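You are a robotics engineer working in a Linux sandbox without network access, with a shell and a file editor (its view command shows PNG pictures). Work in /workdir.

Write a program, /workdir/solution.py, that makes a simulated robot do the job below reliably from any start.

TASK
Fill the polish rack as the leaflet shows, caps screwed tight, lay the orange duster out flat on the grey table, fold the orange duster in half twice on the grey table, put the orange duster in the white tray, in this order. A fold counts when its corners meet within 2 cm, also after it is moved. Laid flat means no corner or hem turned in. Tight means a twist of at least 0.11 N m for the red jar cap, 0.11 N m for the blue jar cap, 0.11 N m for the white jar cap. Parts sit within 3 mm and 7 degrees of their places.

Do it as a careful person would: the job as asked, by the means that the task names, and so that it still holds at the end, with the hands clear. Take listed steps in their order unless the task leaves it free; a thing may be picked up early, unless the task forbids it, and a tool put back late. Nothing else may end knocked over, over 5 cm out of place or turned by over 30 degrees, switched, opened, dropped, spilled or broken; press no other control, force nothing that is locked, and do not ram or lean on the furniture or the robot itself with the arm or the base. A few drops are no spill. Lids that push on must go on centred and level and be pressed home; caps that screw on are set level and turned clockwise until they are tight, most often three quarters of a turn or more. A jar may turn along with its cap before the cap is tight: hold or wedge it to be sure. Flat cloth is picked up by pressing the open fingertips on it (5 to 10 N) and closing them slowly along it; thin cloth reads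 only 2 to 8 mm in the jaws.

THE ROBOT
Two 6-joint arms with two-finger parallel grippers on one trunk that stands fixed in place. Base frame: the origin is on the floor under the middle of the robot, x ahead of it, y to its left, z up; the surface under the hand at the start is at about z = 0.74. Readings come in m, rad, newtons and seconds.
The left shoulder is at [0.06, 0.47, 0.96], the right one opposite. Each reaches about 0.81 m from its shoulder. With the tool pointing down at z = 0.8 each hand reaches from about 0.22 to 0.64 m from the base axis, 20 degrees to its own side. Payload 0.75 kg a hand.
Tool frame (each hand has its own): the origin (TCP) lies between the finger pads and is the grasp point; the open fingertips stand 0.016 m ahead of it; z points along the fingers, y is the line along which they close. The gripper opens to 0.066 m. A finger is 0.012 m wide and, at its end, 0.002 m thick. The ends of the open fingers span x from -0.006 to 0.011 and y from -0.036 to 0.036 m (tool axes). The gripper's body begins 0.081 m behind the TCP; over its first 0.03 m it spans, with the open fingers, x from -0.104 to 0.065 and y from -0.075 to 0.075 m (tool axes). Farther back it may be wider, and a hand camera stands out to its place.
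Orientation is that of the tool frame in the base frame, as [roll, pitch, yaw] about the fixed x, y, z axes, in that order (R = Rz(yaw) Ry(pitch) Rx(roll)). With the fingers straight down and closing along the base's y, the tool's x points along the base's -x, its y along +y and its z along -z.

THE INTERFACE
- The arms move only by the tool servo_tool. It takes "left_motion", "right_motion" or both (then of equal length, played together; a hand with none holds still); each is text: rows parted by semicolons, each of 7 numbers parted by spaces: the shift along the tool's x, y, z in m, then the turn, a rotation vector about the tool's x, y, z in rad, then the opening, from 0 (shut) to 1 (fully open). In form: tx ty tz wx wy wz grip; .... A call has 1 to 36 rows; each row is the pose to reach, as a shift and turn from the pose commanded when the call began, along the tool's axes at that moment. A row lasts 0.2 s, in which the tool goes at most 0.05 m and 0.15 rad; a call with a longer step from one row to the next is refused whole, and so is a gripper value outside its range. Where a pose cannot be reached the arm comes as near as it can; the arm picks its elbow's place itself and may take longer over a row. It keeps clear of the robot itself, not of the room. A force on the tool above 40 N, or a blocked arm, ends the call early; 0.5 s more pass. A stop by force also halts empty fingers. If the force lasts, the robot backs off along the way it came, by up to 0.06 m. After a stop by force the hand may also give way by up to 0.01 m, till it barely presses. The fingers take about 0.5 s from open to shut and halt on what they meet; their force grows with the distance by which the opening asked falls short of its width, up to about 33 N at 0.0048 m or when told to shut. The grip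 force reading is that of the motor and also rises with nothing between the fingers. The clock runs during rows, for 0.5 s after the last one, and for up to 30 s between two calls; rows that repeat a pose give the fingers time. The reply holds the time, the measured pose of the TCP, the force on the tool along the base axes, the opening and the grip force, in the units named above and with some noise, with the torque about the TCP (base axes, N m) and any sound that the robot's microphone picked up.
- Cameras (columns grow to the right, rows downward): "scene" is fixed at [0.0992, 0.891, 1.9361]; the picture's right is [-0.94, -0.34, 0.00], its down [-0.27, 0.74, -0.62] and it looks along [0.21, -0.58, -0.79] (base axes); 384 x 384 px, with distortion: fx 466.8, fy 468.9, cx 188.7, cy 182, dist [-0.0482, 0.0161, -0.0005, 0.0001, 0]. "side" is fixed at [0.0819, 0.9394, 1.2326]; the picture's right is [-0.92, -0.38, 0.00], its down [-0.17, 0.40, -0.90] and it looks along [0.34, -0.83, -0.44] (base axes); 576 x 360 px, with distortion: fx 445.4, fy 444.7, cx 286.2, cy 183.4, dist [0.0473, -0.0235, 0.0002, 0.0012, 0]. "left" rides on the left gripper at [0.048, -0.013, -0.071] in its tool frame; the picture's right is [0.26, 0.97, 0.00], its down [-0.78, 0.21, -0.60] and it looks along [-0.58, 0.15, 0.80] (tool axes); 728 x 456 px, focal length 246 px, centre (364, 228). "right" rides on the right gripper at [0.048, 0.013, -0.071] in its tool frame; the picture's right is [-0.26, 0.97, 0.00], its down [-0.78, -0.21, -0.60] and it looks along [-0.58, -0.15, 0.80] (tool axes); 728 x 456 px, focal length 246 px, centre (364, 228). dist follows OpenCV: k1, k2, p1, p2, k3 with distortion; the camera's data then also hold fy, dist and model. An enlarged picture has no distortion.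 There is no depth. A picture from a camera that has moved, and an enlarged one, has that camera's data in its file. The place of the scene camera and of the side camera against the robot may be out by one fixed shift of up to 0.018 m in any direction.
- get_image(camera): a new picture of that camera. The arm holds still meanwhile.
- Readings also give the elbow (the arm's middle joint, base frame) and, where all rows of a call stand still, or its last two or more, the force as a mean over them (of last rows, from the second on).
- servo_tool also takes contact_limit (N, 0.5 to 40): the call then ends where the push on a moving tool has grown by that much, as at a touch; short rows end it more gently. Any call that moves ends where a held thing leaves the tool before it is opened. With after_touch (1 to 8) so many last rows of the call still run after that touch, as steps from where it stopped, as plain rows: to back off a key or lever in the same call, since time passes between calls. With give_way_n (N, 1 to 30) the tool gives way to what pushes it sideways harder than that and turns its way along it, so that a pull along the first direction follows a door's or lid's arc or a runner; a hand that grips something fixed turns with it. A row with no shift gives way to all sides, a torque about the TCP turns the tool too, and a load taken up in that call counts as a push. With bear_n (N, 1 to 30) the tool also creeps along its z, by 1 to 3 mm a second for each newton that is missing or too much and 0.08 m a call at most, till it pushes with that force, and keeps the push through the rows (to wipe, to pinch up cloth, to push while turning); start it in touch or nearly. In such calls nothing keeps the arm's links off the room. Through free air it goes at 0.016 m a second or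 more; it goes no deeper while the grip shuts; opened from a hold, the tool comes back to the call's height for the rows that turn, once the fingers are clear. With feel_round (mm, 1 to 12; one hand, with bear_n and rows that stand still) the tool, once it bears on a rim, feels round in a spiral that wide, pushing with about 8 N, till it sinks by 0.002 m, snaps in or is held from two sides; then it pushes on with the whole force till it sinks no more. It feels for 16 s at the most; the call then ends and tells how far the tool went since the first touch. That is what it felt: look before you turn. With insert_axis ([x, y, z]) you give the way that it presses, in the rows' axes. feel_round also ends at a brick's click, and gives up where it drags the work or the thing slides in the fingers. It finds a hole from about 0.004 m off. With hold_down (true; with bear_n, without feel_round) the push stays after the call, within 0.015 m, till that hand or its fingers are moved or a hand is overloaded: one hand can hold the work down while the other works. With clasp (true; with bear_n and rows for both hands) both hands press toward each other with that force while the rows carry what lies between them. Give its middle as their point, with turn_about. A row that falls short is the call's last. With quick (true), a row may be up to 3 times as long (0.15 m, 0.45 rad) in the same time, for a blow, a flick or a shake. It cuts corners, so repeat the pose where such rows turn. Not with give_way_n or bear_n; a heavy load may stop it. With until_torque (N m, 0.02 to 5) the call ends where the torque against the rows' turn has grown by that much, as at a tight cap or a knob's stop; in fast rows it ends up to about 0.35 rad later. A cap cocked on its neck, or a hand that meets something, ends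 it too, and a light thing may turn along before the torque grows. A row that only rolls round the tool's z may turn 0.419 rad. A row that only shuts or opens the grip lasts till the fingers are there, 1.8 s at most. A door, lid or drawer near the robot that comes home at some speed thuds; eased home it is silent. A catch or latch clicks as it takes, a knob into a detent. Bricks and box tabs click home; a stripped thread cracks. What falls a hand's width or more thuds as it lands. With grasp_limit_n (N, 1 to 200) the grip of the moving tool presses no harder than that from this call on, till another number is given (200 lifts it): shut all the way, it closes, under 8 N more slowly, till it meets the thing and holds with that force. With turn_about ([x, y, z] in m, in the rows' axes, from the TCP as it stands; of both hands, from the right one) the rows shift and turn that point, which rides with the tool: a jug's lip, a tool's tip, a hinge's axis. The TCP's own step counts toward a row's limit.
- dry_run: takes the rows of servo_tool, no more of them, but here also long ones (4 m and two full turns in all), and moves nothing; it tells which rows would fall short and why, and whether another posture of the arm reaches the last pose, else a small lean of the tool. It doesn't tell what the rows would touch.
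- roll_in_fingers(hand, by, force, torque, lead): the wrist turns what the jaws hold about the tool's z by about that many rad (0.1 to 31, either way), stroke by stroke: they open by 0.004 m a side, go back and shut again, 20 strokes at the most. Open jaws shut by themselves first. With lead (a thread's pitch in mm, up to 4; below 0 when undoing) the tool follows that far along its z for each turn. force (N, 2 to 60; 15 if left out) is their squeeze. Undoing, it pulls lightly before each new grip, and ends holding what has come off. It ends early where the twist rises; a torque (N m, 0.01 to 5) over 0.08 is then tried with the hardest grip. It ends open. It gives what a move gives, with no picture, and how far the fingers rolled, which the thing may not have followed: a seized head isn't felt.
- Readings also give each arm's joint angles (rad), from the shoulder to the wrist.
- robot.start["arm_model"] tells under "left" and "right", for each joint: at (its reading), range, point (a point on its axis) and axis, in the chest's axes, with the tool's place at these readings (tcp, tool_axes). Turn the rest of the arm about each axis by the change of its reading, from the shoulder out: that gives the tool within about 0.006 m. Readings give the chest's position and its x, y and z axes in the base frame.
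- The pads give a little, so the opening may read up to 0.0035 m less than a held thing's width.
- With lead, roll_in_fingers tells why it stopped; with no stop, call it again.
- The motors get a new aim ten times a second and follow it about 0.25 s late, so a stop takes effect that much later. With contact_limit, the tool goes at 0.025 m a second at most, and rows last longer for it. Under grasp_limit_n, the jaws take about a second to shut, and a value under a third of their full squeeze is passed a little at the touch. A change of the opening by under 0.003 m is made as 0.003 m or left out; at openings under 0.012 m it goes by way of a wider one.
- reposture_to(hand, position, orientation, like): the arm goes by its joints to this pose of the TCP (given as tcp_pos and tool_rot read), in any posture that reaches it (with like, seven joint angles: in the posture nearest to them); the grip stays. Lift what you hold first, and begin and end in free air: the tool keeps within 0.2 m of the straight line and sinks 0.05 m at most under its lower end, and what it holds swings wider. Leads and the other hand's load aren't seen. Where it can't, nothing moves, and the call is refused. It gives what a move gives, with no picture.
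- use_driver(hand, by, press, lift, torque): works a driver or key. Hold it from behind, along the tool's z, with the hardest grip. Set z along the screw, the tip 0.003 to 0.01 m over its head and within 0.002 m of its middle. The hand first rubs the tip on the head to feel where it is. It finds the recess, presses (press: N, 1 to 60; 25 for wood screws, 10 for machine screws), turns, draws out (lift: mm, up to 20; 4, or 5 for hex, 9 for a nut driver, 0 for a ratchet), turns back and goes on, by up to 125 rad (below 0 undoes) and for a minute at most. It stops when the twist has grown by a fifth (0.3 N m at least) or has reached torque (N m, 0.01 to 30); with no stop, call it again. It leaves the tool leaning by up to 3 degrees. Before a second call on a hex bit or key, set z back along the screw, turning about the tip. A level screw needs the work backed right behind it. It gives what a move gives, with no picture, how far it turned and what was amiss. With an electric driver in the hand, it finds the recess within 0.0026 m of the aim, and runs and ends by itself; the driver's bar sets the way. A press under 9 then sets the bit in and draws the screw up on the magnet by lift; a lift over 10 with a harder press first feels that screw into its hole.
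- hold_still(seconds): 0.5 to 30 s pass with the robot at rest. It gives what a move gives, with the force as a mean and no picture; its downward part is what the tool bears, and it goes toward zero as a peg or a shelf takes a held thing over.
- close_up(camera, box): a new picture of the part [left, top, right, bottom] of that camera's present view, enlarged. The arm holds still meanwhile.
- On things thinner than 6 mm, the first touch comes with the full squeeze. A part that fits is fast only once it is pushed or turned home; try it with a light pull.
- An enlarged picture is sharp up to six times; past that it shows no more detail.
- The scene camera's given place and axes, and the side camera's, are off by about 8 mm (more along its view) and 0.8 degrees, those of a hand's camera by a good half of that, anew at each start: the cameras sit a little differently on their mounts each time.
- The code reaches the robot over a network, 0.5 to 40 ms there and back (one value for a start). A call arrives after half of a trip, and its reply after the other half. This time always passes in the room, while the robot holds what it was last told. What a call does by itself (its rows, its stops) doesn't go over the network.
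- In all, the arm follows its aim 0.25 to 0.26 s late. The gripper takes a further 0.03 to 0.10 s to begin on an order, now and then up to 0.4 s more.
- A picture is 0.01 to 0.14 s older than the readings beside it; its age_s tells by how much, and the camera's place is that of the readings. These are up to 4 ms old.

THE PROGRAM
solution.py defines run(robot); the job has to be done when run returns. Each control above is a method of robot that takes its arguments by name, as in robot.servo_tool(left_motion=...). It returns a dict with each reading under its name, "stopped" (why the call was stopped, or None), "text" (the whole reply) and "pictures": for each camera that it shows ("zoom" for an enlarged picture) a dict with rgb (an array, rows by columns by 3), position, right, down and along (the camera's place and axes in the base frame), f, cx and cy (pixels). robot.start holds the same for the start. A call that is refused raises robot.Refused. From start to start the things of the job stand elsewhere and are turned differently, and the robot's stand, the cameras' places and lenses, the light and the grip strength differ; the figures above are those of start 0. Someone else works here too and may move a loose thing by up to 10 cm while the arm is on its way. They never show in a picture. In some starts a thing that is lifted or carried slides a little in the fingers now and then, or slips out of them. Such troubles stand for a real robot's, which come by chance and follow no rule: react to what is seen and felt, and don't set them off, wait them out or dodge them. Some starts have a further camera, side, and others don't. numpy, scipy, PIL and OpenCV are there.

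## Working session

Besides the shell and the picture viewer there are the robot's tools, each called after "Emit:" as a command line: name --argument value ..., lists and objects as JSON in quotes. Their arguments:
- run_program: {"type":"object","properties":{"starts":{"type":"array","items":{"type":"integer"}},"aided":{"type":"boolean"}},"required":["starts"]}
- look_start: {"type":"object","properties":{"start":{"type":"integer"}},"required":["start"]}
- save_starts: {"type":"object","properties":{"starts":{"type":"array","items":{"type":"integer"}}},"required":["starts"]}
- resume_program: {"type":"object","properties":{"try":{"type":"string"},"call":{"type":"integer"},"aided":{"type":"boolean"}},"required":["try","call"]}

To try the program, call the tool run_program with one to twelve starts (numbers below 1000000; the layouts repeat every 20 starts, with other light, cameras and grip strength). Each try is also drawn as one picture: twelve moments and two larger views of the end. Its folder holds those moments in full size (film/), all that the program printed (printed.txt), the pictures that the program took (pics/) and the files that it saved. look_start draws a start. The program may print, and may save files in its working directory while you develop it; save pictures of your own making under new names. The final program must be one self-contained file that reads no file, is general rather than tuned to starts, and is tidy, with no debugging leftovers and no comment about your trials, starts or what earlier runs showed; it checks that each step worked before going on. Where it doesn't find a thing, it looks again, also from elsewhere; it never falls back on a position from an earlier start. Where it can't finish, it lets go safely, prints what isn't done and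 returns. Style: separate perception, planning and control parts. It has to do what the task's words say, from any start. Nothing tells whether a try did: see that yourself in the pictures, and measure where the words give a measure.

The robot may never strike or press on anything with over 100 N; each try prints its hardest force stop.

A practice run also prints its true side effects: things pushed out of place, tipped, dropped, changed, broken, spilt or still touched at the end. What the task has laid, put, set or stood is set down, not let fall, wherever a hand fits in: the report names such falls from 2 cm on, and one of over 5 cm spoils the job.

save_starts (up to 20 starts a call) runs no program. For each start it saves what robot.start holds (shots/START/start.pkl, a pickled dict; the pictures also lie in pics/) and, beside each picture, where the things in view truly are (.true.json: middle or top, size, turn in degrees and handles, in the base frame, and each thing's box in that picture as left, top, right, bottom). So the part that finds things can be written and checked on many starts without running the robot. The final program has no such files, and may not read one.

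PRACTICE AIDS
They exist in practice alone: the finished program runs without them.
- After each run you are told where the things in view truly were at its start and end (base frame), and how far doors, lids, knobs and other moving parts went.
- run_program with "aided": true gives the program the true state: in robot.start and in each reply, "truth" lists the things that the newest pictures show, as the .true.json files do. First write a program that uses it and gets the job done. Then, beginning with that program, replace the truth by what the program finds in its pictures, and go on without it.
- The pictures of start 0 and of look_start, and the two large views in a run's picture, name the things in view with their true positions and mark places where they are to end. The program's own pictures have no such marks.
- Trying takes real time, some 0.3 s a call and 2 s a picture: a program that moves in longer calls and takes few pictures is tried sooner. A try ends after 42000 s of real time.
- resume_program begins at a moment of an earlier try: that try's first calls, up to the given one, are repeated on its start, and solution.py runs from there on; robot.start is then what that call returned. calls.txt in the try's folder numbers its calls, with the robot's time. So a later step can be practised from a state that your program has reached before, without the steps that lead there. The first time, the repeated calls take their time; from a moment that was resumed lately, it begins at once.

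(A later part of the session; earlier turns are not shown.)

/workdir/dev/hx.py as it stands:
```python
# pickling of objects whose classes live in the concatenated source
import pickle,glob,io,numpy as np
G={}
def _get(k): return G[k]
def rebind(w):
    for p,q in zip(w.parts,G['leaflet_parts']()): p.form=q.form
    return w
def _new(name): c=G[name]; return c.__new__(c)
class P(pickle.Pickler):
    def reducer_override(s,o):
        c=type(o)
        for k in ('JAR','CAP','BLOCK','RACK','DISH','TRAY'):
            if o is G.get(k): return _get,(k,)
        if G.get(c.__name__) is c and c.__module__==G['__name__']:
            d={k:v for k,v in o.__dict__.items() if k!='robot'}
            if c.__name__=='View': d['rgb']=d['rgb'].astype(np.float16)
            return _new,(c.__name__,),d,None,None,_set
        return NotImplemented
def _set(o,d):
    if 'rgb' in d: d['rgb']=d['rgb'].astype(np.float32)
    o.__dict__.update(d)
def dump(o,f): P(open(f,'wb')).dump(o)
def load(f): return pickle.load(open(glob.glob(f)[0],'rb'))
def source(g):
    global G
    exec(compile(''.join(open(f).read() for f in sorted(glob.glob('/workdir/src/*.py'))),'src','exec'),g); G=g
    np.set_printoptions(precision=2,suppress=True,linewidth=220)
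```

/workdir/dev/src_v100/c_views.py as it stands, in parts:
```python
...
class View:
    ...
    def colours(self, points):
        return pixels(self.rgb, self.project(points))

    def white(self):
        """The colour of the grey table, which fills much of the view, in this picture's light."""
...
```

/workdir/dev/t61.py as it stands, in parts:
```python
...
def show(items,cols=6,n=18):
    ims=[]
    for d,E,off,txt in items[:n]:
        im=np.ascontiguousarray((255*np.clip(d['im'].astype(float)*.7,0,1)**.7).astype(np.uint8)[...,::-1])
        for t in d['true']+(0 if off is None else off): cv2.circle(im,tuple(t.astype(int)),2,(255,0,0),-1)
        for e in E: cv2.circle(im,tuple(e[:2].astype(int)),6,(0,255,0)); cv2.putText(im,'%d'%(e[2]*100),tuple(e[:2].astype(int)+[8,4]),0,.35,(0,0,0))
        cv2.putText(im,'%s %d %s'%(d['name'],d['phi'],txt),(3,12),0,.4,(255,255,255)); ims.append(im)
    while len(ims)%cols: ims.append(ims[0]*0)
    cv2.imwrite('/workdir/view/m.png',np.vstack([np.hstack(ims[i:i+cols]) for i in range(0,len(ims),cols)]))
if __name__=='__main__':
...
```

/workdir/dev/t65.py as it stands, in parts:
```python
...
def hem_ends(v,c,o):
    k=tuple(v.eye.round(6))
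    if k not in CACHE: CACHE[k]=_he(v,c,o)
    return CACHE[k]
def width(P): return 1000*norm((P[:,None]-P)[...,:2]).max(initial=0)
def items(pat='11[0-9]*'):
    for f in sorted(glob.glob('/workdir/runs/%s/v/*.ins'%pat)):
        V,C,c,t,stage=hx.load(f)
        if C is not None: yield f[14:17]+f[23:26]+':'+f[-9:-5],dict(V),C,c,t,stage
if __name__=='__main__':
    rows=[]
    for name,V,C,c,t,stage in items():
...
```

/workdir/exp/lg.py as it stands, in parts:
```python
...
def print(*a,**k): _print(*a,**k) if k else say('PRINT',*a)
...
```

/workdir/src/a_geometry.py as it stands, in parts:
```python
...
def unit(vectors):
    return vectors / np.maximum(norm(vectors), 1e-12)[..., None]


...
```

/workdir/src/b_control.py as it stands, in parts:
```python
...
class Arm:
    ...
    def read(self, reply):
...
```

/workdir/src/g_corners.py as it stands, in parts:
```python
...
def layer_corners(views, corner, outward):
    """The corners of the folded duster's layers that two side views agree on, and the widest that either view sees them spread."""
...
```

```bash
cd /workdir && grep -n "TRAY =\|DISH =" -A2 src/*.py | head; cat > dev/t66.py <<'E'
exec(open('/workdir/dev/t65.py').read().split("\nif __name__")[0])
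def pic(v,c,t,C,P,txt):
    o=t+np.cross(Z,t); ac=unit(np.cross(Z,v.eye-c)); ac*=np.sign(ac@o); axes=.00025*np.array([ac,-Z]); org=c-[160,160]@axes; pts=org+np.mgrid[:280,:280].T@axes
    im=np.ascontiguousarray((255*np.clip(v.colours(pts)/v.white()*.7,0,1)**.7).astype(np.uint8)[...,::-1]); n=np.cross(ac,Z)
    def px(Q): r=Q-v.eye; Q=v.eye+r*((c-v.eye)@n/(r@n)); return tuple((axes@(Q-org)/.00025**2).astype(int))
    for r,p in zip(*hem_ends(v,c,o)):
        if p>.15: q=px(v.eye+r); cv2.circle(im,q,6,(0,255,0)); cv2.putText(im,'%d'%(p*100),(q[0]+8,q[1]+4),0,.35,(0,0,0))
    for Q in P: cv2.circle(im,px(Q),2,(255,0,0),-1)
    cv2.putText(im,txt,(3,12),0,.4,(255,255,255)); return im
if __name__=='__main__':
    ims=[]
    for name,V,C,c,t,stage in items(sys.argv[3] if len(sys.argv)>3 else '11[0-9]*'):
        if 20 in V and 110 in V and stage==sys.argv[1]:
            P,w=layer_corners([V[20],V[110]],c,t+np.cross(Z,t)); n=len(P); true=width(C); est=max(width(P),1000*w)
            if eval(sys.argv[2]): ims+=[pic(V[20],c,t,C,P,'%s %.0f/%.0f n%d'%(name,true,est,n)),pic(V[110],c,t,C,P,'')]
    print(len(ims)//2); ims=ims[-18:]
    while len(ims)%6: ims.append(ims[0]*0)
    cv2.imwrite('/workdir/view/m.png',np.vstack([np.hstack(ims[i:i+6]) for i in range(0,len(ims),6)]))
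E
python dev/t66.py tow 'n<4'
```

```text
src/f_table.py:12:DISH = tray_pattern("dish", (0.21, 0.24, 0.03), 0.016, [0.0021], 2, lambda red, green, blue: np.clip(4 * (blue - red) / (blue + red), 0, 1))
src/f_table.py:13:TRAY = tray_pattern("tray", (0.215, 0.215, 0.025), 0.008, [0, 0.004], 4,
src/f_table.py-14-                    lambda red, green, blue: np.clip(6 * (np.minimum(red, blue) - 1), -0.5, 1))
src/f_table.py-15-
18
```

View /workdir/view/m.png

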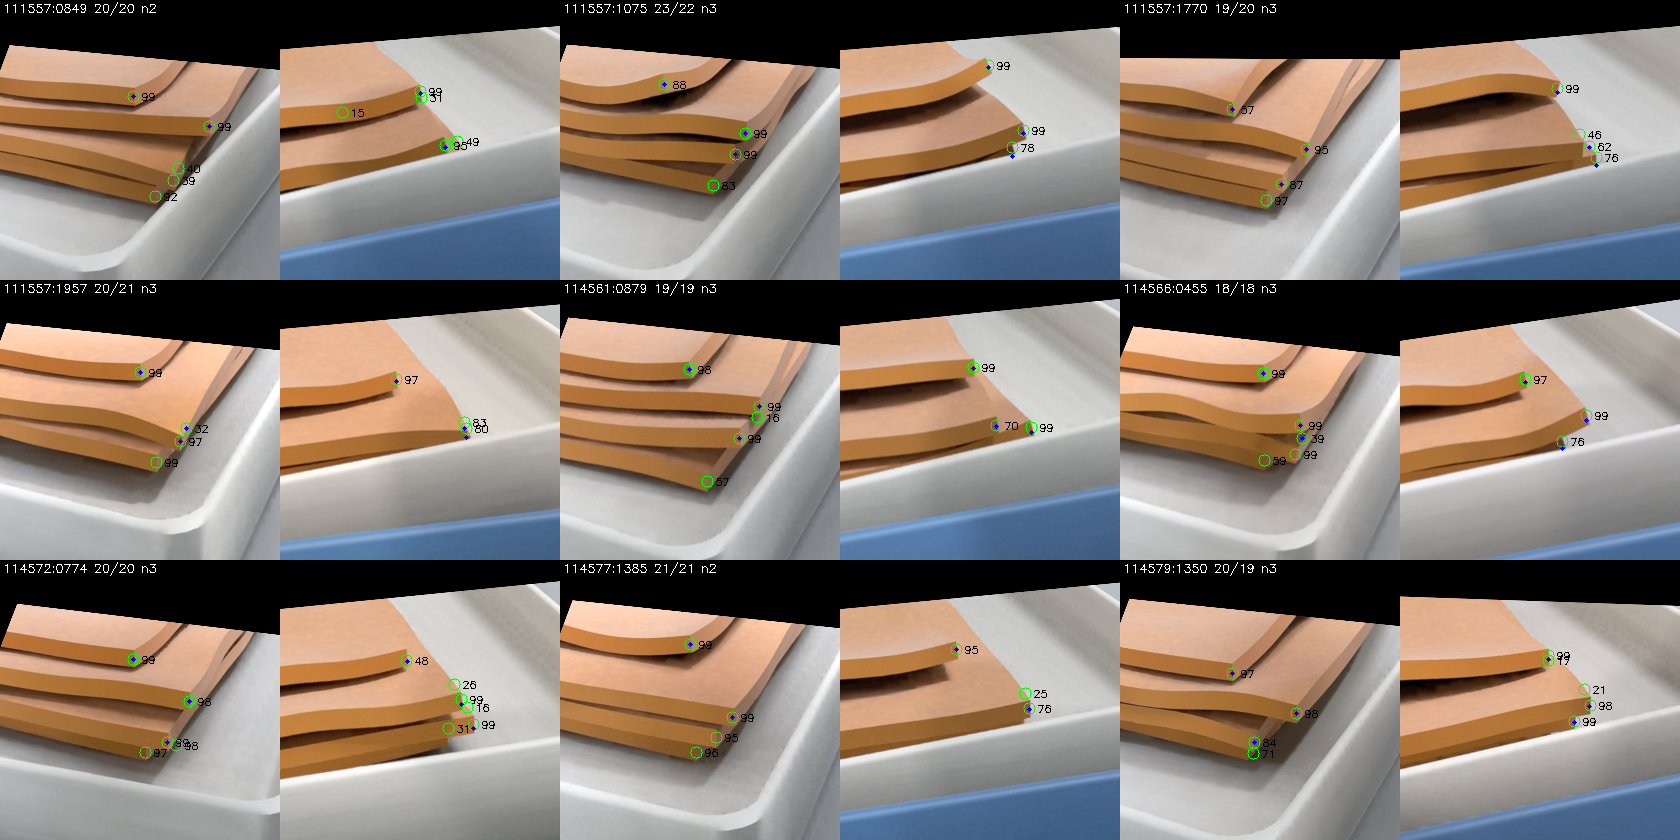

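```bash
cd /workdir && cat > dev/t67.py <<'E'
exec(open('/workdir/dev/t65.py').read().split("\nif __name__")[0])
for name,V,C,c,t,stage in items():
    o=np.cross(Z,t); a,b=width(C),width(C[1:])
    if a-b>.7 and b<21: 
        P,w=layer_corners([V[20],V[110]],c,t+o); print(name,stage,'%.1f %.1f'%(a,b),'t',(C[1:]-C[0])@t*1000,'o',(C[1:]-C[0])@o*1000,len(P),'%.1f %.1f'%(width(P),w*1000))
E
python dev/t67.py
```

```text
111543:0768 shove 21.6 20.8 t [ -4.6   2.  -13.1] o [18.5 21.5  7.3] 4 20.5 19.2
111543:0803 tow 24.7 20.6 t [ -4.5  -2.6 -21.4] o [18.9 20.9 12.4] 3 27.0 22.2
111545:0999 shove 17.0 13.4 t [ 6.9 13.5  9.5] o [ 7.3 10.4 -2.4] 4 17.2 16.4
111548:0617 shove 21.6 17.2 t [-13.7   0.6  -2.4] o [16.8 15.1  3.8] 4 21.3 20.7
111550:0664 shove 17.0 16.0 t [ 7.9 12.3 13.6] o [  1.1   5.8 -10.2] 4 17.9 15.7
111550:0852 shove 19.1 17.3 t [10.4 14.5 15.6] o [  5.4   5.  -11. ] 3 17.3 17.4
111554:0625 tow 24.8 15.1 t [-19.9 -20.9 -19.2] o [ 9.4 13.3 -1.7] 4 24.0 18.6
111554:0817 shove 17.1 15.6 t [ -2.8  -4.5 -12.6] o [11.7 16.5  3.2] 4 16.6 11.9
111554:1588 shove 23.3 20.6 t [-14.8   5.7   3. ] o [18.  16.  13.6] 4 23.5 21.2
111557:1041 shove 22.7 20.2 t [18.7 21.4 17.6] o [  3.1   5.5 -14.3] 3 20.7 21.9
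111557:1401 shove 16.6 11.2 t [-9.5 -0.6 -3.8] o [13.5 15.1  4.4] 4 16.7 17.3
111557:1559 shove 20.5 17.1 t [15.7 19.7 15.9] o [  3.2   3.7 -12.9] 4 20.0 20.5
```

```bash
cd /workdir && cat src/j_job.py src/k_rack_job.py
```

```text
# ======================================================================================
# The job
# ======================================================================================

class Bench:
    """Knows where the rack, the dish and the tray stand, and calibrates the arms on them."""

    def __init__(self, body):
        self.body = body
        self.rack = self.dish = self.tray = None

    def view_of(self, arm, points, side=None):
        """A picture of the points from one hand, with the other one out of the way."""
        goals = {arm: vantage(arm, points, side)}
        for other in set(self.body.arms) - {arm}:
            if min(norm(other.tool[:3, 3] - place) for place in (goals[arm][:3, 3], np.mean(points, axis=0))) < 0.38:
                goals[other] = parking(other)
        self.body.move(goals, grip=1, rest=1)
        return self.body.look(arm)

    def search_rack(self, arm):
        for y, lean in ((0.35, 0.45), (0.35, 0.2), (0.15, 0.45), (0.55, 0.45), (0.35, 0.7), (-0.05, 0.6)):
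            self.body.move({arm: pose(downward(0, lean), [0.36, y, TABLE + 0.28])}, grip=1, rest=2)
            guess = RACK.guesses(self.body.look(arm), [0.5, y, MAT], 0.28)[0]
            rack = RACK.spot(self.body.look(arm, apply(guess, RACK_OUTLINE), 0.04), guess)
            if rack is not None:
                self.rack = rack_pose(*rack[:2, 3], bearing(rack[:3, 0]))
                return
        raise Setback("the rack was not found")

    def locate(self, pattern, place, reach=0.19):
        """Finds the dish or the tray within reach of a place, and measures it from over its middle."""
        for side, shift in itertools.product((None, Y), ([0, 0, 0], [0, 0.1, 0], [0, -0.1, 0], [-0.1, 0, 0])):
            centre = at_height(place, TABLE) + shift
            frame = find_tray(self.view_of(self.body.right, centre + pattern.box(0.05), side), pattern, centre, 0.2)
            if frame is not None and norm((frame[:3, 3] - place)[:2]) < reach:
                frame = find_tray(self.view_of(self.body.right, apply(frame, pattern.box(0.015)), side), pattern, frame[:3, 3], 0.11)
                if frame is not None:
                    return frame
        raise Setback(f"the {pattern.name} was not found")

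    def sight(self, arm, pattern, frames, free, sightings):
        """Views a pattern from many postures; tells whether one set of the arm's errors explains nearly all views."""
        misfit, earlier = [], len(sightings)
        for tool in calibration_poses(arm, pattern, frames[pattern], 10 if pattern is RACK else 7):
            if arm.reaches(tool, 0):
                self.body.move({arm: tool}, rest=3)
                view = self.body.look(arm, apply(frames[pattern], pattern.marks), 0.025 if len(sightings) > 2 else 0.06)
                frame = pattern.spot(view, frames[pattern])
                if frame is not None:
                    sightings.append((view, pattern, view.project(apply(frame, pattern.marks))))
                    misfit = calibrate(arm, sightings, frames, free)
        return len(sightings) - earlier >= (7 if pattern is RACK else 4) and np.sort(misfit)[-2] < 1.5

    def prepare_left(self):
        left, right = self.body.arms
        self.body.move({right: parking(right)})
        for _ in range(3):
            self.search_rack(left)
            frames = {RACK: self.rack}
            if self.sight(left, RACK, frames, RACK, []):
                self.rack = frames[RACK]
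                return
        raise Setback("the left arm could not be calibrated")

    def prepare_right(self):
        """The rack ties the right arm to the left one, and the dish gives it its height over the table."""
        left, right = self.body.arms
        for _ in range(3):
            self.body.move({left: parking(left)})
            frames, sightings = {RACK: self.rack}, []
            if self.sight(right, RACK, frames, None, sightings):
                frames[DISH] = self.locate(DISH, right.shoulder + [0.35, 0.17, 0], 0.35)
                if self.sight(right, DISH, frames, DISH, sightings):
                    self.dish = frames[DISH]
                    self.body.move({right: parking(right)})
                    return
            self.body.move({right: parking(right)})
            self.search_rack(left)
        raise Setback("the right arm could not be calibrated")


SAFE_HEIGHT = MAT + 0.085
FULL_FORCE = 200
# With this grip the pads slip on a cap once it is well past tight.
CAP_FORCE = 17
TIGHT_TWIST = 0.11
POCKET_DEPTH = RACK_TOP - RACK_FLOOR
STROKE_START, STROKE_END = 2.6, -2.1


class RackWork:
    """Fills the rack with the left hand."""

    def __init__(self, bench):
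        self.bench, self.body, self.arm = bench, bench.body, bench.body.left
        self.parts = leaflet_parts()
        self.seated = []
        self.ground = bench.rack @ pose(position=[-0.11, 0.03, 0.02])
        self.grip = self.taken_from = None

    def seat(self, part, depth=CAP_SET):
        rise = JAR.size[2] - depth if part.form is CAP else 0
        return self.bench.rack @ pose(position=[POCKET_X, POCKETS[part.pocket], RACK_FLOOR + rise])

    def obstacles(self, but):
        boxes = [(self.bench.rack, RACK_SIZE)]
        for part in self.parts:
            if part is not but and part.frame is not None:
                boxes += solid_boxes(part.form, self.seat(part, CAP_TIGHT) if part in self.seated else part.frame)
        return boxes

    def rise(self):
        """Lifts the hand clear of everything on the mat."""
        lift = SAFE_HEIGHT - apply(self.arm.tool, PAD)[2]
        if lift > 0.004:
            self.body.move({self.arm: nearest_reachable(self.arm, shifted(self.arm.tool, lift * Z))}, speed=0.12)

    def register_rack(self, view):
        """Takes the rack's pose from a view; tells whether the view showed it."""
        contents = [apply(inv(self.bench.rack) @ self.seat(part, CAP_TIGHT), part.form.points) for part in self.seated]
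        rack = refit_rack(view, self.bench.rack, contents)
        if rack is not None:
            self.bench.rack = rack
            for points in contents:
                view.hide(apply(rack, points))
        return rack is not None

    def views_of(self, points, sides):
        views = []
        for side in sides:
            self.body.move({self.arm: vantage(self.arm, points, heading(side))}, grip=1, rest=2)
            views.append(self.body.look(self.arm, points, 0.03))
        return views

    def survey(self, wanted):
        """Finds the rack and the loose parts, looking closer, farther and from other sides until the wanted part shows."""
        self.rise()
        for widen, sides in ((0, (0.0, 2.2, -2.2)), (0.08, (3.1, 1.5, -1.5)), (0.16, (0.7, -0.7, 2.6))):
            ground = apply(self.ground, along_outline(rectangle(0, 0, 0.28 + widen, 0.36 + widen, 0), 0.06)[0])
            views = self.views_of(ground, sides)
            if not any([self.register_rack(view) for view in views[::-1]]):
                self.bench.search_rack(self.arm)
            taken = [apply(self.bench.rack, RACK_OUTLINE)]
            for part in self.parts:
                if part not in self.seated:
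                    part.frame = find_part(views, part, ground.mean(axis=0), 0.28, taken)
                    taken += [] if part.frame is None else [apply(part.frame, part.form.points)]
            for top in top_candidates(views, wanted, ground.mean(axis=0), 0.28, taken)[:2]:
                if wanted.frame is None:
                    wanted.frame = find_part(self.views_of(top + rectangle(0, 0, 0.1, 0.1, 0), sides), wanted, top, 0.04, taken)
            if wanted.frame is not None:
                return
        raise Setback(f"the {wanted.name} was not found")

    def hover_over(self, part):
        """Brings the open hand over the part and looks, until the part stands where the hand expects it."""
        for _ in range(5):
            grip = choose_grip(self.arm, part, self.seat(part), self.obstacles(part))
            taking = part.frame @ grip.tool
            hover = shifted(taking, -taking[:3, 2] * (SAFE_HEIGHT - apply(taking, PAD)[2]))
            self.rise()
            self.body.move({self.arm: nearest_reachable(self.arm, hover)}, grip=1, rest=2)
            view = self.body.look(self.arm, apply(part.frame, part.form.points), 0.02)
            fit = best_pose([view], part.form, [part.frame], part.frame, tilt=0.01)
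            if fit.matched < 0.6 or fit.visible < 0.4:
                self.survey(part)
                continue
            moved, part.frame = norm(fit.frame[:3, 3] - part.frame[:3, 3]), fit.frame
            if moved < 0.01:
                return grip
        raise Setback(f"the {part.name} could not be made out")

    def take(self, part, grip):
        """Grips the part and lifts it a little."""
        taking = part.frame @ grip.tool
        gap = max(part.form.size[2] - part.form.shoulder - 0.008, 0) + part.form.bite + 0.005
        target, way = apply(taking, PAD), taking[:3, 2]
        self.body.move({self.arm: shifted(taking, -(gap + 0.006) * way)}, speed=0.1, grip=grip.opening / FULL_OPENING)
        self.body.creep(self.arm, PAD, target, way, [gap])
        self.body.line_up(self.arm, PAD, target, way, within=0.0012)
        if self.body.creep(self.arm, PAD, target, way, [0.55 * gap, 0.004, 0, 0]) > 0.004:
            raise Setback(f"the fingers met something on their way to the {part.name}")
        self.body.line_up(self.arm, PAD, target, way, within=0.0012)
        self.body.set_grip([self.arm], 0, grasp_limit_n=CAP_FORCE if part.form is CAP else FULL_FORCE)
        self.grip = Grip(inv(squared_in_jaws(inv(self.arm.tool) @ part.frame, grip)), grip.width, grip.opening)
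        self.check_hold(part)
        self.taken_from = self.arm.tool
        self.body.move({self.arm: shifted(self.arm.tool, 0.014 * Z)}, speed=0.06, rest=1)
        self.see_in_hand(part)

    def check_hold(self, part):
        if not -0.005 < self.arm.opening - self.grip.width < 0.004:
            raise Setback(f"the {part.name} is not between the fingers")

    def see_in_hand(self, part):
        """Measures how the part sits in the fingers."""
        self.check_hold(part)
        expected = self.arm.tool @ inv(self.grip.tool)
        view = self.body.look(self.arm, apply(expected, part.form.points), 0.008)
        fit = fit_in_hand(view, part.form, expected)
        if fit.matched < 0.6:
            raise Setback(f"the {part.name} sits askew in the fingers")
        self.grip.tool = inv(fit.frame) @ view.tool

    def cross_to(self, part, goal):
        """Carries the part over to a pose of the tool, as low as is safe."""
        outline = [along_outline(rectangle(0, 0, *part.form.size[:2], z), 0.008)[0] for z in (0, 0.015)]
        way = lowest_crossing(self.arm, goal, apply(inv(self.grip.tool), np.vstack(outline)), self.obstacles(part))
        if self.body.move({self.arm: way[0]}, speed=0.1) or self.body.follow({self.arm: way[1:]}, speed=0.1):
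            raise Setback(f"the way with the {part.name} was cut short")

    def carry(self, part, depth):
        """Holds the part over its seat and looks at both, until neither has shifted; returns the seat's pose."""
        for _ in range(4):
            cost, seat = choose_turn(self.arm, part.form, self.seat(part), self.grip, self.arm.joints[5], self.obstacles(part))
            if cost == np.inf:
                raise Setback(f"the {part.name} cannot be set into its place as it is held")
            turn, goal = inv(self.seat(part)) @ seat, shifted(seat @ self.grip.tool, (depth + 0.014) * Z)
            self.cross_to(part, goal)
            self.body.move({self.arm: shifted(goal, -0.004 * Z)}, speed=0.08, rest=2)
            self.see_in_hand(part)
            view = self.body.look(self.arm)
            view.hide(apply(view.tool @ inv(self.grip.tool), part.form.points))
            if not self.register_rack(view):
                raise Setback("the rack is not where it was")
            seat = self.seat(part) @ turn
            miss = inv(seat) @ self.arm.tool @ inv(self.grip.tool)
            if norm(miss[:2, 3]) < 0.008 and np.all(np.abs(rotvec(miss[:3, :3])) < [0.05, 0.05, 1 if part.form is CAP else 0.03]):
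                return seat
        raise Setback(f"the {part.name} cannot be brought over its place")

    def lower(self, part, seat, depth):
        """Lowers the held part in, feeling for the way where it catches; tells whether it is then seen to sit."""
        foot, target = inv(self.grip.tool)[:3, 3], seat[:3, 3]
        twist = rotvec(seat[:3, :3] @ self.grip.tool[:3, :3] @ self.arm.tool[:3, :3].T)[2]
        if part.form is not CAP and abs(twist) > 0.008:
            self.body.roll(self.arm, -twist)
        self.body.creep(self.arm, foot, target, -Z, [depth + 0.006, depth + 0.003, depth + 0.003])
        self.body.line_up(self.arm, foot, target - 0.0005 * X, -Z)
        if self.body.stir_down(self.arm, foot, target + max(depth - 0.007, 0) * Z - 0.0005 * X) > 0.003:
            self.body.feel_in(self.arm)
        if self.body.creep(self.arm, foot, target, -Z, [0.003, -0.001]) > 0.55 * depth:
            return False
        return fit_in_seat(self.body.look(self.arm, apply(seat, part.form.points), 0.012), part, seat) is not None

    def set_in(self, part):
        depth = CAP_SET if part.form is CAP else POCKET_DEPTH
        for _ in range(4):
            seat = self.carry(part, depth)
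            if self.lower(part, seat, depth):
                self.taken_from = None
                return
            self.body.move({self.arm: shifted(seat @ self.grip.tool, (depth + 0.014) * Z)}, speed=0.05, rest=1)
            self.see_in_hand(part)
        raise Setback(f"the {part.name} does not go into its place")

    def grip_cap_anew(self, cap, turned):
        """Opens the fingers, rolls the wrist back and grips the cap squarely."""
        self.body.set_grip([self.arm], CAP.size[0] + 0.011)
        target = apply(self.seat(cap), (CAP.size[2] - CAP.bite + 0.001 - min(turned * THREAD_LEAD, CAP_TIGHT - CAP_SET)) * Z)
        tool = pose(downward(self.arm.bearing_to(target) + STROKE_START), target + FINGERTIP * Z)
        for _ in range(4):
            if norm(self.arm.tool[:3, 3] - tool[:3, 3]) > 0.003 or angle_between(self.arm.tool[:3, 2], -Z) > 0.035:
                self.body.move({self.arm: shifted(tool, 0.005 * Z)}, turn_rate=0.72)
                self.body.creep(self.arm, FINGERTIP * Z, target, -Z, [0, 0])
            while self.arm.joints[5] < STROKE_START - 0.3:
                self.body.roll(self.arm, max(self.arm.joints[5] - STROKE_START, -1.7))
            self.body.line_up(self.arm, FINGERTIP * Z, target, -Z)
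            if norm(apply(self.arm.tool, FINGERTIP * Z) - target) < 0.003:
                break
        self.body.set_grip([self.arm], 0, grasp_limit_n=CAP_FORCE + max(0.0, turned - 12))
        if abs(self.arm.opening - CAP.size[0]) > 0.004:
            raise Setback(f"the {cap.name} is not on its jar")

    def tighten(self, friction):
        """Turns on in small steps; tells whether the cap resists, twice over, with well more than the twist asked for."""
        twists = [self.arm.twist - friction]
        while len(twists) < 7 and abs(self.arm.opening - CAP.size[0]) < 0.003:
            self.body.roll(self.arm, 0.1)
            twists.append(self.arm.twist - friction)
            if np.mean(sorted(twists)[-2:]) > TIGHT_TWIST + 0.08:
                return True
        return np.median(twists) > TIGHT_TWIST + 0.02

    def screw_tight(self, cap, held_true):
        """Turns the cap stroke by stroke until it is tight."""
        turned, idle_twists = 0.0, [0.05]
        while turned < 20:
            if not held_true or self.arm.joints[5] < STROKE_END + 0.3:
                self.grip_cap_anew(cap, turned)
            start, friction = self.arm.joints[5], max(0.04, np.median(idle_twists))
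            stopped = self.body.roll(self.arm, min(start - STROKE_END, 1.7), THREAD_LEAD, 0.14 if turned < 7 else 0.08, until_torque=0.12)
            if abs(self.arm.opening - CAP.size[0]) > 0.004:
                raise Setback(f"the fingers slipped off the {cap.name}")
            held_true = not stopped and self.arm.twist < friction + 0.09
            if held_true:
                idle_twists.append(self.arm.twist)
            elif self.tighten(friction):
                return
            turned += start - self.arm.joints[5]
        raise Setback(f"the {cap.name} does not get tight")

    def let_go(self, part):
        """Opens the fingers and lifts the hand away; a part that is not in its place is first put back."""
        if self.taken_from is not None and self.arm.opening > 0.012:
            self.cross_to(part, shifted(self.taken_from, 0.018 * Z))
            points = apply(inv(self.grip.tool), part.form.points)
            lowest = points[np.argmin(points @ self.taken_from[2, :3])]
            ground = at_height(apply(self.taken_from, lowest), apply(part.frame, part.form.points)[:, 2].min())
            self.body.creep(self.arm, lowest, ground, -Z, [0.006, 0.001])
        self.taken_from = None
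        self.body.set_grip([self.arm], self.arm.opening + 0.008)
        if apply(self.arm.tool, PAD)[2] < SAFE_HEIGHT - 0.02:
            back = shifted(self.arm.tool, -0.028 * self.arm.tool[:3, 2])
            self.body.move({self.arm: nearest_reachable(self.arm, back)}, speed=0.08)
        self.rise()

    def height_over_seat(self, part):
        """Looks at the part's place; returns how high over its seat the part stands there, or None if it does not."""
        self.body.set_grip([self.arm], FULL_OPENING)
        for side in (None, 3.1, 0.0):
            if side is not None:
                self.body.move({self.arm: vantage(self.arm, apply(self.bench.rack, RACK_OUTLINE), heading(side))}, rest=2)
            if self.register_rack(self.body.look(self.arm)):
                seat = self.seat(part, CAP_TIGHT)
                frame = fit_in_seat(self.body.look(self.arm, apply(seat, part.form.points), 0.015), part, seat)
                if frame is not None:
                    part.frame = frame
                    return (inv(seat) @ frame)[2, 3]
        part.frame = None
        return None

    def put_in(self, part):
        on_jar = False
        for _ in range(6):
            tight = part.form is not CAP
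            try:
                if not on_jar:
                    if part.frame is None:
                        self.survey(part)
                    self.take(part, self.hover_over(part))
                    self.set_in(part)
                if part.form is CAP:
                    held = inv(self.grip.tool)
                    self.screw_tight(part, not on_jar and angle_between(held[:3, 2], -Z) < 0.06 and norm(held[:2, 3]) < 0.002)
                    tight = True
            except Setback as setback:
                print(f"Trying again, as {setback}.")
            self.let_go(part)
            height = self.height_over_seat(part)
            if tight and height is not None and height < 0.002:
                self.seated.append(part)
                return
            on_jar = part.form is CAP and height is not None
        raise Setback(f"the {part.name} would not go into its place")

    def fill(self):
        self.body.move({self.arm: nearest_reachable(self.arm, pose(downward(), apply(self.bench.rack, [-0.02, 0, 0.12])))})
        self.body.warm_up(self.arm)
        for part in self.parts:
            self.put_in(part)
```

```bash
cd /workdir && cat src/e_parts.py src/h_plan.py; sed -n 90,141p src/g_cloth.py
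```

```text
# ======================================================================================
# Perception: jars, caps and blocks
# ======================================================================================

@dataclass
class Form:
    """A part's model, which stands on the origin, and how it may be held."""
    shape: Shape
    size: tuple
    turns: int
    shoulder: float
    bite: float

    @property
    def points(self):
        return np.vstack(self.shape.solids)


JAR = Form(Shape([rounded_box(0.034, 0.034, 0.0417, 0.0034), np.vstack([ring(0.0115, 0.0417), ring(0.0105, 0.053)])],
                 [ring(0.0105, 0.053)]), (0.034, 0.034, 0.053), turns=4, shoulder=0.0417, bite=0.019)
CAP = Form(Shape([np.vstack([ring(0.0154, 0), ring(0.0154, 0.0102), ring(0.0151, 0.0133), ring(0.0128, 0.015)])],
                 [ring(0.0151, 0.0133)], 0.0015), (0.031, 0.031, 0.015), turns=24, shoulder=0.015, bite=0.011)
BLOCK = Form(Shape([rounded_box(0.046, 0.0174, 0.056, 0.002)], [rectangle(0, 0, 0.0457, 0.0163, 0.0555)]),
             (0.046, 0.018, 0.056), turns=2, shoulder=0.056, bite=0.02)
# How far a cap reaches down over the jar's neck when it is set on, and when it is tight.
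CAP_SET, CAP_TIGHT = 0.006, 0.0105
THREAD_LEAD = 0.0033 / (2 * np.pi)


@dataclass(eq=False)
class Part:
    """One of the things that go into the rack; its tint is given as a middle and a spread."""
    name: str
    form: Form
    pocket: str
    tint: tuple
    spread: tuple
    frame: np.ndarray = None


def leaflet_parts():
    """The parts in the order in which the leaflet puts them in."""
    return [Part("coarse jar", JAR, "coarse", (0.33, -0.09, -0.1), (0.09, 0.06, 0.35)),
            Part("fine jar", JAR, "fine", (-0.12, 0.13, 0.05), (0.06, 0.06, 0.3)),
            Part("finish jar", JAR, "finish", (0.03, -0.1, 0.12), (0.04, 0.045, 0.3)),
            Part("red cap", CAP, "coarse", (0.95, -0.09, -0.6), (0.2, 0.1, 0.45)),
            Part("blue cap", CAP, "fine", (-0.31, 0.56, -0.55), (0.12, 0.12, 0.4)),
            Part("white cap", CAP, "finish", (0.02, -0.035, 0.22), (0.04, 0.04, 0.2)),
            Part("rough block", BLOCK, "rough", (-0.57, -0.53, -0.5), (0.12, 0.12, 0.45)),
            Part("smooth block", BLOCK, "smooth", (0.18, -1.08, -0.25), (0.12, 0.2, 0.45))]


def top_candidates(views, part, place, reach, taken):
    """Places at which the views show a patch of the part's colour at the height of its top, likeliest first."""
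    chart = Chart(place - reach - 0.03, place + reach + 0.03, MAT + part.form.size[2] - 0.002, 0.002)
    votes, voters = 0.0, 0.6
    for view in views:
        seen = view.sees(chart.points)
        votes += seen * np.exp(-0.5 * norm((view.tints(chart.points) - part.tint) / part.spread) ** 2)
        voters += seen
    share = ((votes / voters) ** 1.5).astype(np.float32)
    score = cv2.GaussianBlur(share, (0, 0), 3) - 0.7 * cv2.GaussianBlur(share, (0, 0), 9)
    for outline in taken:
        cv2.fillConvexPoly(score, cv2.convexHull(chart.cells(outline).astype(np.int32)), 0)
    peaks = (score == cv2.dilate(score, np.ones((13, 13)))) & (score > max(0.015, 0.3 * score.max()))
    return chart.points[peaks][np.argsort(-score[peaks])[:3]]


def resting_poses(form, place):
    """Ways to stand at a place: upright on the mat or the table, or tipped as on the mat's edge."""
    yaws = [0] if form is CAP else np.arange(0, 2 * np.pi / form.turns - 0.01, np.radians(11.25))
    tilts = [(MAT, np.zeros(3)), (TABLE, np.zeros(3))]
    tilts += [(TABLE, slope * heading(angle)) for slope in ((0.22, 0.38) if form is CAP else (0.24,))
              for angle in np.radians(np.arange(0, 360, 45))]
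    poses = []
    for yaw, (ground, tilt) in itertools.product(yaws, tilts):
        turn = rot(tilt) @ rot(yaw * Z)
        lowest = (form.shape.solids[0] @ turn[2]).min()
        poses.append(pose(turn, at_height(place - turn[:, 2] * form.size[2], ground - lowest)))
    return poses


def best_pose(views, form, guesses, like=np.eye(4), tilt=0.3):
    """Slides the guessed poses about over the pictures' edges, then fits the most promising ones."""
    shifts = Chart((-0.014, -0.014), (0.015, 0.015), 0, 0.002).points.reshape(-1, 1, 3)
    support = np.zeros((len(guesses), len(shifts)))
    for view in views:
        blur = max(1.0, 0.001 * view.focal / norm(guesses[0][:3, 3] - view.eye))
        field = line_field(view.rgb / view.white(), blur) * view.clear[..., None]
        for k, guess in enumerate(guesses):
            points, directions = form.shape.edges(apply(inv(guess), view.eye))
            ends = view.project(apply(guess, [points, points + 1e-3 * directions]))
            found = pixels(field, view.project(apply(guess, points) + shifts))
            support[k] += (found * line_vectors(ends[1] - ends[0])).sum(axis=2).mean(axis=1)
    starts = [shifted(guesses[k], shifts[np.argmax(support[k]), 0]) for k in np.argsort(-support.max(axis=1))[:5]]
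    best = max((fit_shape(views, form.shape, start, (0.004, 0.003, 0.002, 0.0015), (0.02, 0.02, 0.02, tilt, tilt, 0.3))
                for start in starts), key=lambda fit: fit.merit)
    best.frame = turned_like(form, best.frame, like)
    return best


def turned_like(form, frame, like):
    """Of all the poses in which the part looks the same, the one that is nearest to `like`."""
    spin = bearing(frame[:3, :3].T @ like[:3, 0])
    return frame @ pose(rot((spin if form is CAP else spin - wrap(spin, 2 * np.pi / form.turns)) * Z))


def fit_in_hand(view, form, expected):
    """The pose of a held part, which may have slid or swivelled between the jaws."""
    jaw_axis = np.abs(view.tool[:3, 1] @ expected[:3, :3])
    slack = (0.01,) * 3 + ((0.1,) * 3 if form is CAP else tuple(0.004 + 0.2 * jaw_axis ** 2))
    pads, fits = view.tool @ pose(position=0.01 * Z), []
    for swivel, slide in itertools.product((0, -0.17, 0.17, -0.38, 0.38, -0.65, 0.65), (0, 0.005, -0.005)):
        start = pads @ nudge([0, 0, slide, 0, swivel, 0]) @ inv(pads) @ expected
        fits.append(fit_shape([view], form.shape, start, (0.004, 0.0025, 0.0015, 0.001), slack))
        if fits[-1].matched > 0.8:
            break
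    best = max(fits, key=lambda fit: fit.matched - 8 * norm(fit.frame[:3, 3] - expected[:3, 3]))
    best.frame = turned_like(form, best.frame, expected)
    return best


def fit_in_seat(view, part, seat):
    """The pose of a part that stands in or just over its seat, or None if the view shows no such part."""
    starts = [shifted(seat, rise * Z) for rise in (0, 0.005, 0.01)]
    floor = seat[2, 3] - 1 if part.form is CAP else seat[2, 3] + RACK_TOP - RACK_FLOOR + 0.002
    best = max((fit_shape([view], part.form.shape, start, (0.003, 0.002, 0.0012), (0.003, 0.003, 0.02, 0.05, 0.05, 0.1), floor)
                for start in starts), key=lambda fit: fit.merit)
    if best.matched < 0.62 or best.visible < 0.3 or norm((inv(seat) @ best.frame)[:2, 3]) > 0.004:
        return None
    return best.frame


def rests_on_table(form, frame):
    lowest = apply(frame, form.points)[:, 2].min()
    return TABLE - 0.009 < lowest < MAT + 0.009


def find_part(views, part, place, reach, taken):
    """The pose of a loose part within reach of a place and outside the outlines that are taken, or None."""
    fits = [best_pose(views, part.form, resting_poses(part.form, top))
            for top in top_candidates(views, part, place, reach, taken)]
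    fits = [fit for fit in fits if fit.visible > 0.4 and fit.matched > 0.4 and rests_on_table(part.form, fit.frame)]
    if not fits:
        return None
    frame = max(fits, key=lambda fit: fit.merit).frame
    if angle_between(frame[:3, 2], Z) < 0.11:
        upright = turning(frame[:3, 2], Z) @ frame[:3, :3]
        return pose(upright, apply(frame, part.form.size[2] * Z) - part.form.size[2] * Z)
    return frame


def solid_boxes(form, frame):
    """Boxes that stand on the part's frame and together enclose it."""
    return [(frame, (*np.ptp(solid[:, :2], axis=0), solid[:, 2].max())) for solid in form.shape.solids]


# ======================================================================================
# Planning
# ======================================================================================

SIGHT_LINE = unit(np.array([-0.23, 0.0, 1.0]))


def parking(arm):
    """Where a hand waits, high up and to its own side."""
    place = arm.shoulder + [0.22, -0.06 * arm.sense, 0.1]
    return pose(downward(arm.bearing_to(place)), place)


def looking_at(arm, target, turn, distance):
    """The tool pose of this orientation whose camera has the target in clear view past the fingers."""
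    eye = arm.true_mount(arm.errors)[:3, 3]
    return pose(turn, target - turn @ (eye + SIGHT_LINE * distance))


def sight_test(arm):
    """A function that tells which points the camera would see from a tool pose, past the open fingers."""
    mount = arm.true_mount(arm.errors)
    clear = cv2.erode(clear_of_fingers(mount, FULL_OPENING), np.ones((21, 21)))

    def in_sight(frame, points):
        columns, rows = np.clip(pinhole(frame @ mount, points), 0, PICTURE - 1).astype(int).T
        return clear[rows, columns] > 0

    return in_sight


def vantage(arm, points, side=None):
    """A pose from which the camera sees the points, from near by and steeply above, or from the given side."""
    centre, in_sight, options = np.mean(points, axis=0), sight_test(arm), []
    home = arm.bearing_to(centre)
    for lean, swing, roll, distance in itertools.product(np.arange(-0.3, 0.8, 0.12), (-0.8, 0, 0.8),
                                                         np.linspace(-1.6, 1.6, 9), (0.17, 0.22, 0.28, 0.35, 0.42)):
        frame = looking_at(arm, centre, downward(home + roll, lean, home + swing), distance)
        if frame[2, 3] > TABLE + 0.11 and frame[0, 3] > 0.2 and arm.reaches(frame):
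            rays = unit(apply(frame, arm.mount[:3, 3]) - points)
            steepness = rays[:, 2] if side is None else np.maximum(rays @ unit(Z + 0.6 * side), 0)
            options.append((np.mean(in_sight(frame, points) * steepness ** 1.5) - 0.4 * distance - 0.02 * abs(roll), frame))
    if not options:
        raise Setback(f"the {arm.side} hand cannot get a view of {np.round(centre, 2)}")
    return max(options, key=lambda option: option[0])[1]


def calibration_poses(arm, pattern, frame, count):
    """Poses that see the pattern and differ as much as possible in every joint."""
    centre, in_sight, options = frame[:3, 3], sight_test(arm), []
    marks = apply(frame, pattern.shape.edges(Z)[0][::12])
    steepest = 0.45 if norm(centre - arm.shoulder) < 0.7 else 0.8
    low, high = ([0.22, -0.55], [centre[0], 0.15]) if pattern is RACK else ([centre[0] - 0.08, -0.1], [centre[0] + 0.15, 0.15])
    draws = np.random.default_rng(0).uniform([*low, 0.14, -1.7, 0, -np.pi], [*high, 0.42, 1.7, steepest, np.pi], (12000, 6))
    for x, y, height, roll, lean, toward in draws:
        place = np.array([x, centre[1] + y, TABLE + height])
        tool = pose(downward(arm.bearing_to(place) + roll, lean, toward), place)
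        if angle_between(place - centre, Z) < 1.0 and in_sight(tool, marks).mean() > 0.85 and arm.reaches(tool, 0.1):
            joints = arm.solve(tool)
            if abs(joints[3]) < 0.9 and 0.4 < joints[4] < 1.9:
                options.append((tool, joints * [2, 1.5, 1, 1.5, 1, 1], norm(place - centre) + 0.08))
    if len(options) < count:
        raise Setback(f"the {arm.side} hand cannot get the {pattern.name} into view")
    nearest = min(distance for _, _, distance in options)
    postures = np.array([posture for _, posture, _ in options])
    merit = np.array([(nearest / distance) ** 0.7 for _, _, distance in options])
    chosen = [int(np.argmin(norm(postures - postures.mean(axis=0))))]
    while len(chosen) < count:
        chosen.append(int(np.argmax(merit * norm(postures[:, None] - postures[chosen]).min(axis=1))))
    tour = chosen[:1]
    while len(tour) < count:
        tour.append(min(set(chosen) - set(tour), key=lambda k: norm(postures[k] - postures[tour[-1]])))
    return [options[k][0] for k in tour]



    def is_rectangle(self, depth, width, tolerance):
        wanted = np.repeat([depth, width, np.hypot(depth, width)], 2)
        return not len(self.unseen) and np.all(np.abs(self.spans() - wanted) < tolerance) and self.area > 0.94 * depth * width

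    def is_flat(self):
        """Whether all of the duster shows, with every corner out; the near hem may be a little wavy."""
        spans = self.spans()
        return (self.is_rectangle(SIDE, SIDE, 0.015) and self.area > 0.995 * SIDE ** 2 and spans[:3].min() > SIDE - 0.008
                and spans[4:].min() > np.sqrt(2) * SIDE - 0.012 and np.ptp(spans[4:]) < 0.014)

    def left_end(self, expected):
        """The far left corner of the duster folded once, and the way its far hem runs into it; None if it does not show."""
        index = np.argmax(self.outline @ (X + Y) - 9 * (norm((self.outline - expected)[:, :2]) > 0.06))
        far_hem, left_hem = self.at(index - np.arange(8, 40)), self.at(index + np.arange(8, 50))
        onward, nearward = unit(far_hem[:8].mean(axis=0) - far_hem[-8:].mean(axis=0)), unit(left_hem[-8:].mean(axis=0) - left_hem[:8].mean(axis=0))
        if (norm((self.at(index) - expected)[:2]) > 0.06 or abs(onward @ nearward) > 0.25
                or norm(self.unseen - self.at(index)).min(initial=1) < 0.06):
            return None
        onward = unit(0.4 * onward + 0.6 * np.cross(nearward, Z))
        far = np.cross(onward, Z)
        return np.median(left_hem[:20] @ onward) * onward + np.median(far_hem[:15] @ far) * far + self.outline[0, 2] * Z, onward

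    def handle(self, index, corner):
        """Where the inner fingertip lands for a pinch at a corner or a hem, the way inward, and its leeway."""
        inward = unit(unit(self.at(index + 12) - self.at(index)) + unit(self.at(index - 12) - self.at(index))) if corner else self.inward(index)
        return at_height(self.at(index) + (0.031 if corner else 0.024) * inward, TABLE), inward, 0.95 if corner else 0.6

    def handle_pairs(self):
        """Pairs of places that may lie on one hem, the likeliest first.

        Each comes with its merit and with how far apart the hands may draw it. The first place is a corner.
        """
        (indices, likeness), found = self.tips(), []
        likeness = 0.1 + 0.9 * likeness
        for a, b in itertools.combinations(range(len(indices)), 2):
            chord, steps = norm(self.at(indices[a]) - self.at(indices[b])), indices[b] - indices[a]
            way = STEP * min(steps, len(self.outline) - steps)
            merit = likeness[a] * likeness[b] * (0.6 + 0.4 * np.exp(-((way - SIDE) / 0.03) ** 2)) * np.interp(chord, [0.1, 0.15, 0.28, 0.3], [0, 1, 1, 0.1])
            if merit > 0:
                found.append((merit, [self.handle(indices[k], True) for k in (a, b)], 0.22 if merit > 0.2 else chord - 0.02))
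        for k, sense in itertools.product(range(len(indices)), (1, -1)):
            for steps in range(20, 132, 2):
                stretch = self.at(indices[k] + sense * np.arange(steps + 1)) - self.at(indices[k])
                if norm(np.cross(stretch, unit(stretch[-1]))).max() > 0.008:
                    break
            if steps * STEP > 0.14:
                handles = [self.handle(indices[k], True), self.handle(indices[k] + sense * (steps - 14), False)]
                found.append((0.5 * likeness[k] * steps * STEP / SIDE, handles, 0))
        return sorted(found, key=lambda pair: -pair[0])
```

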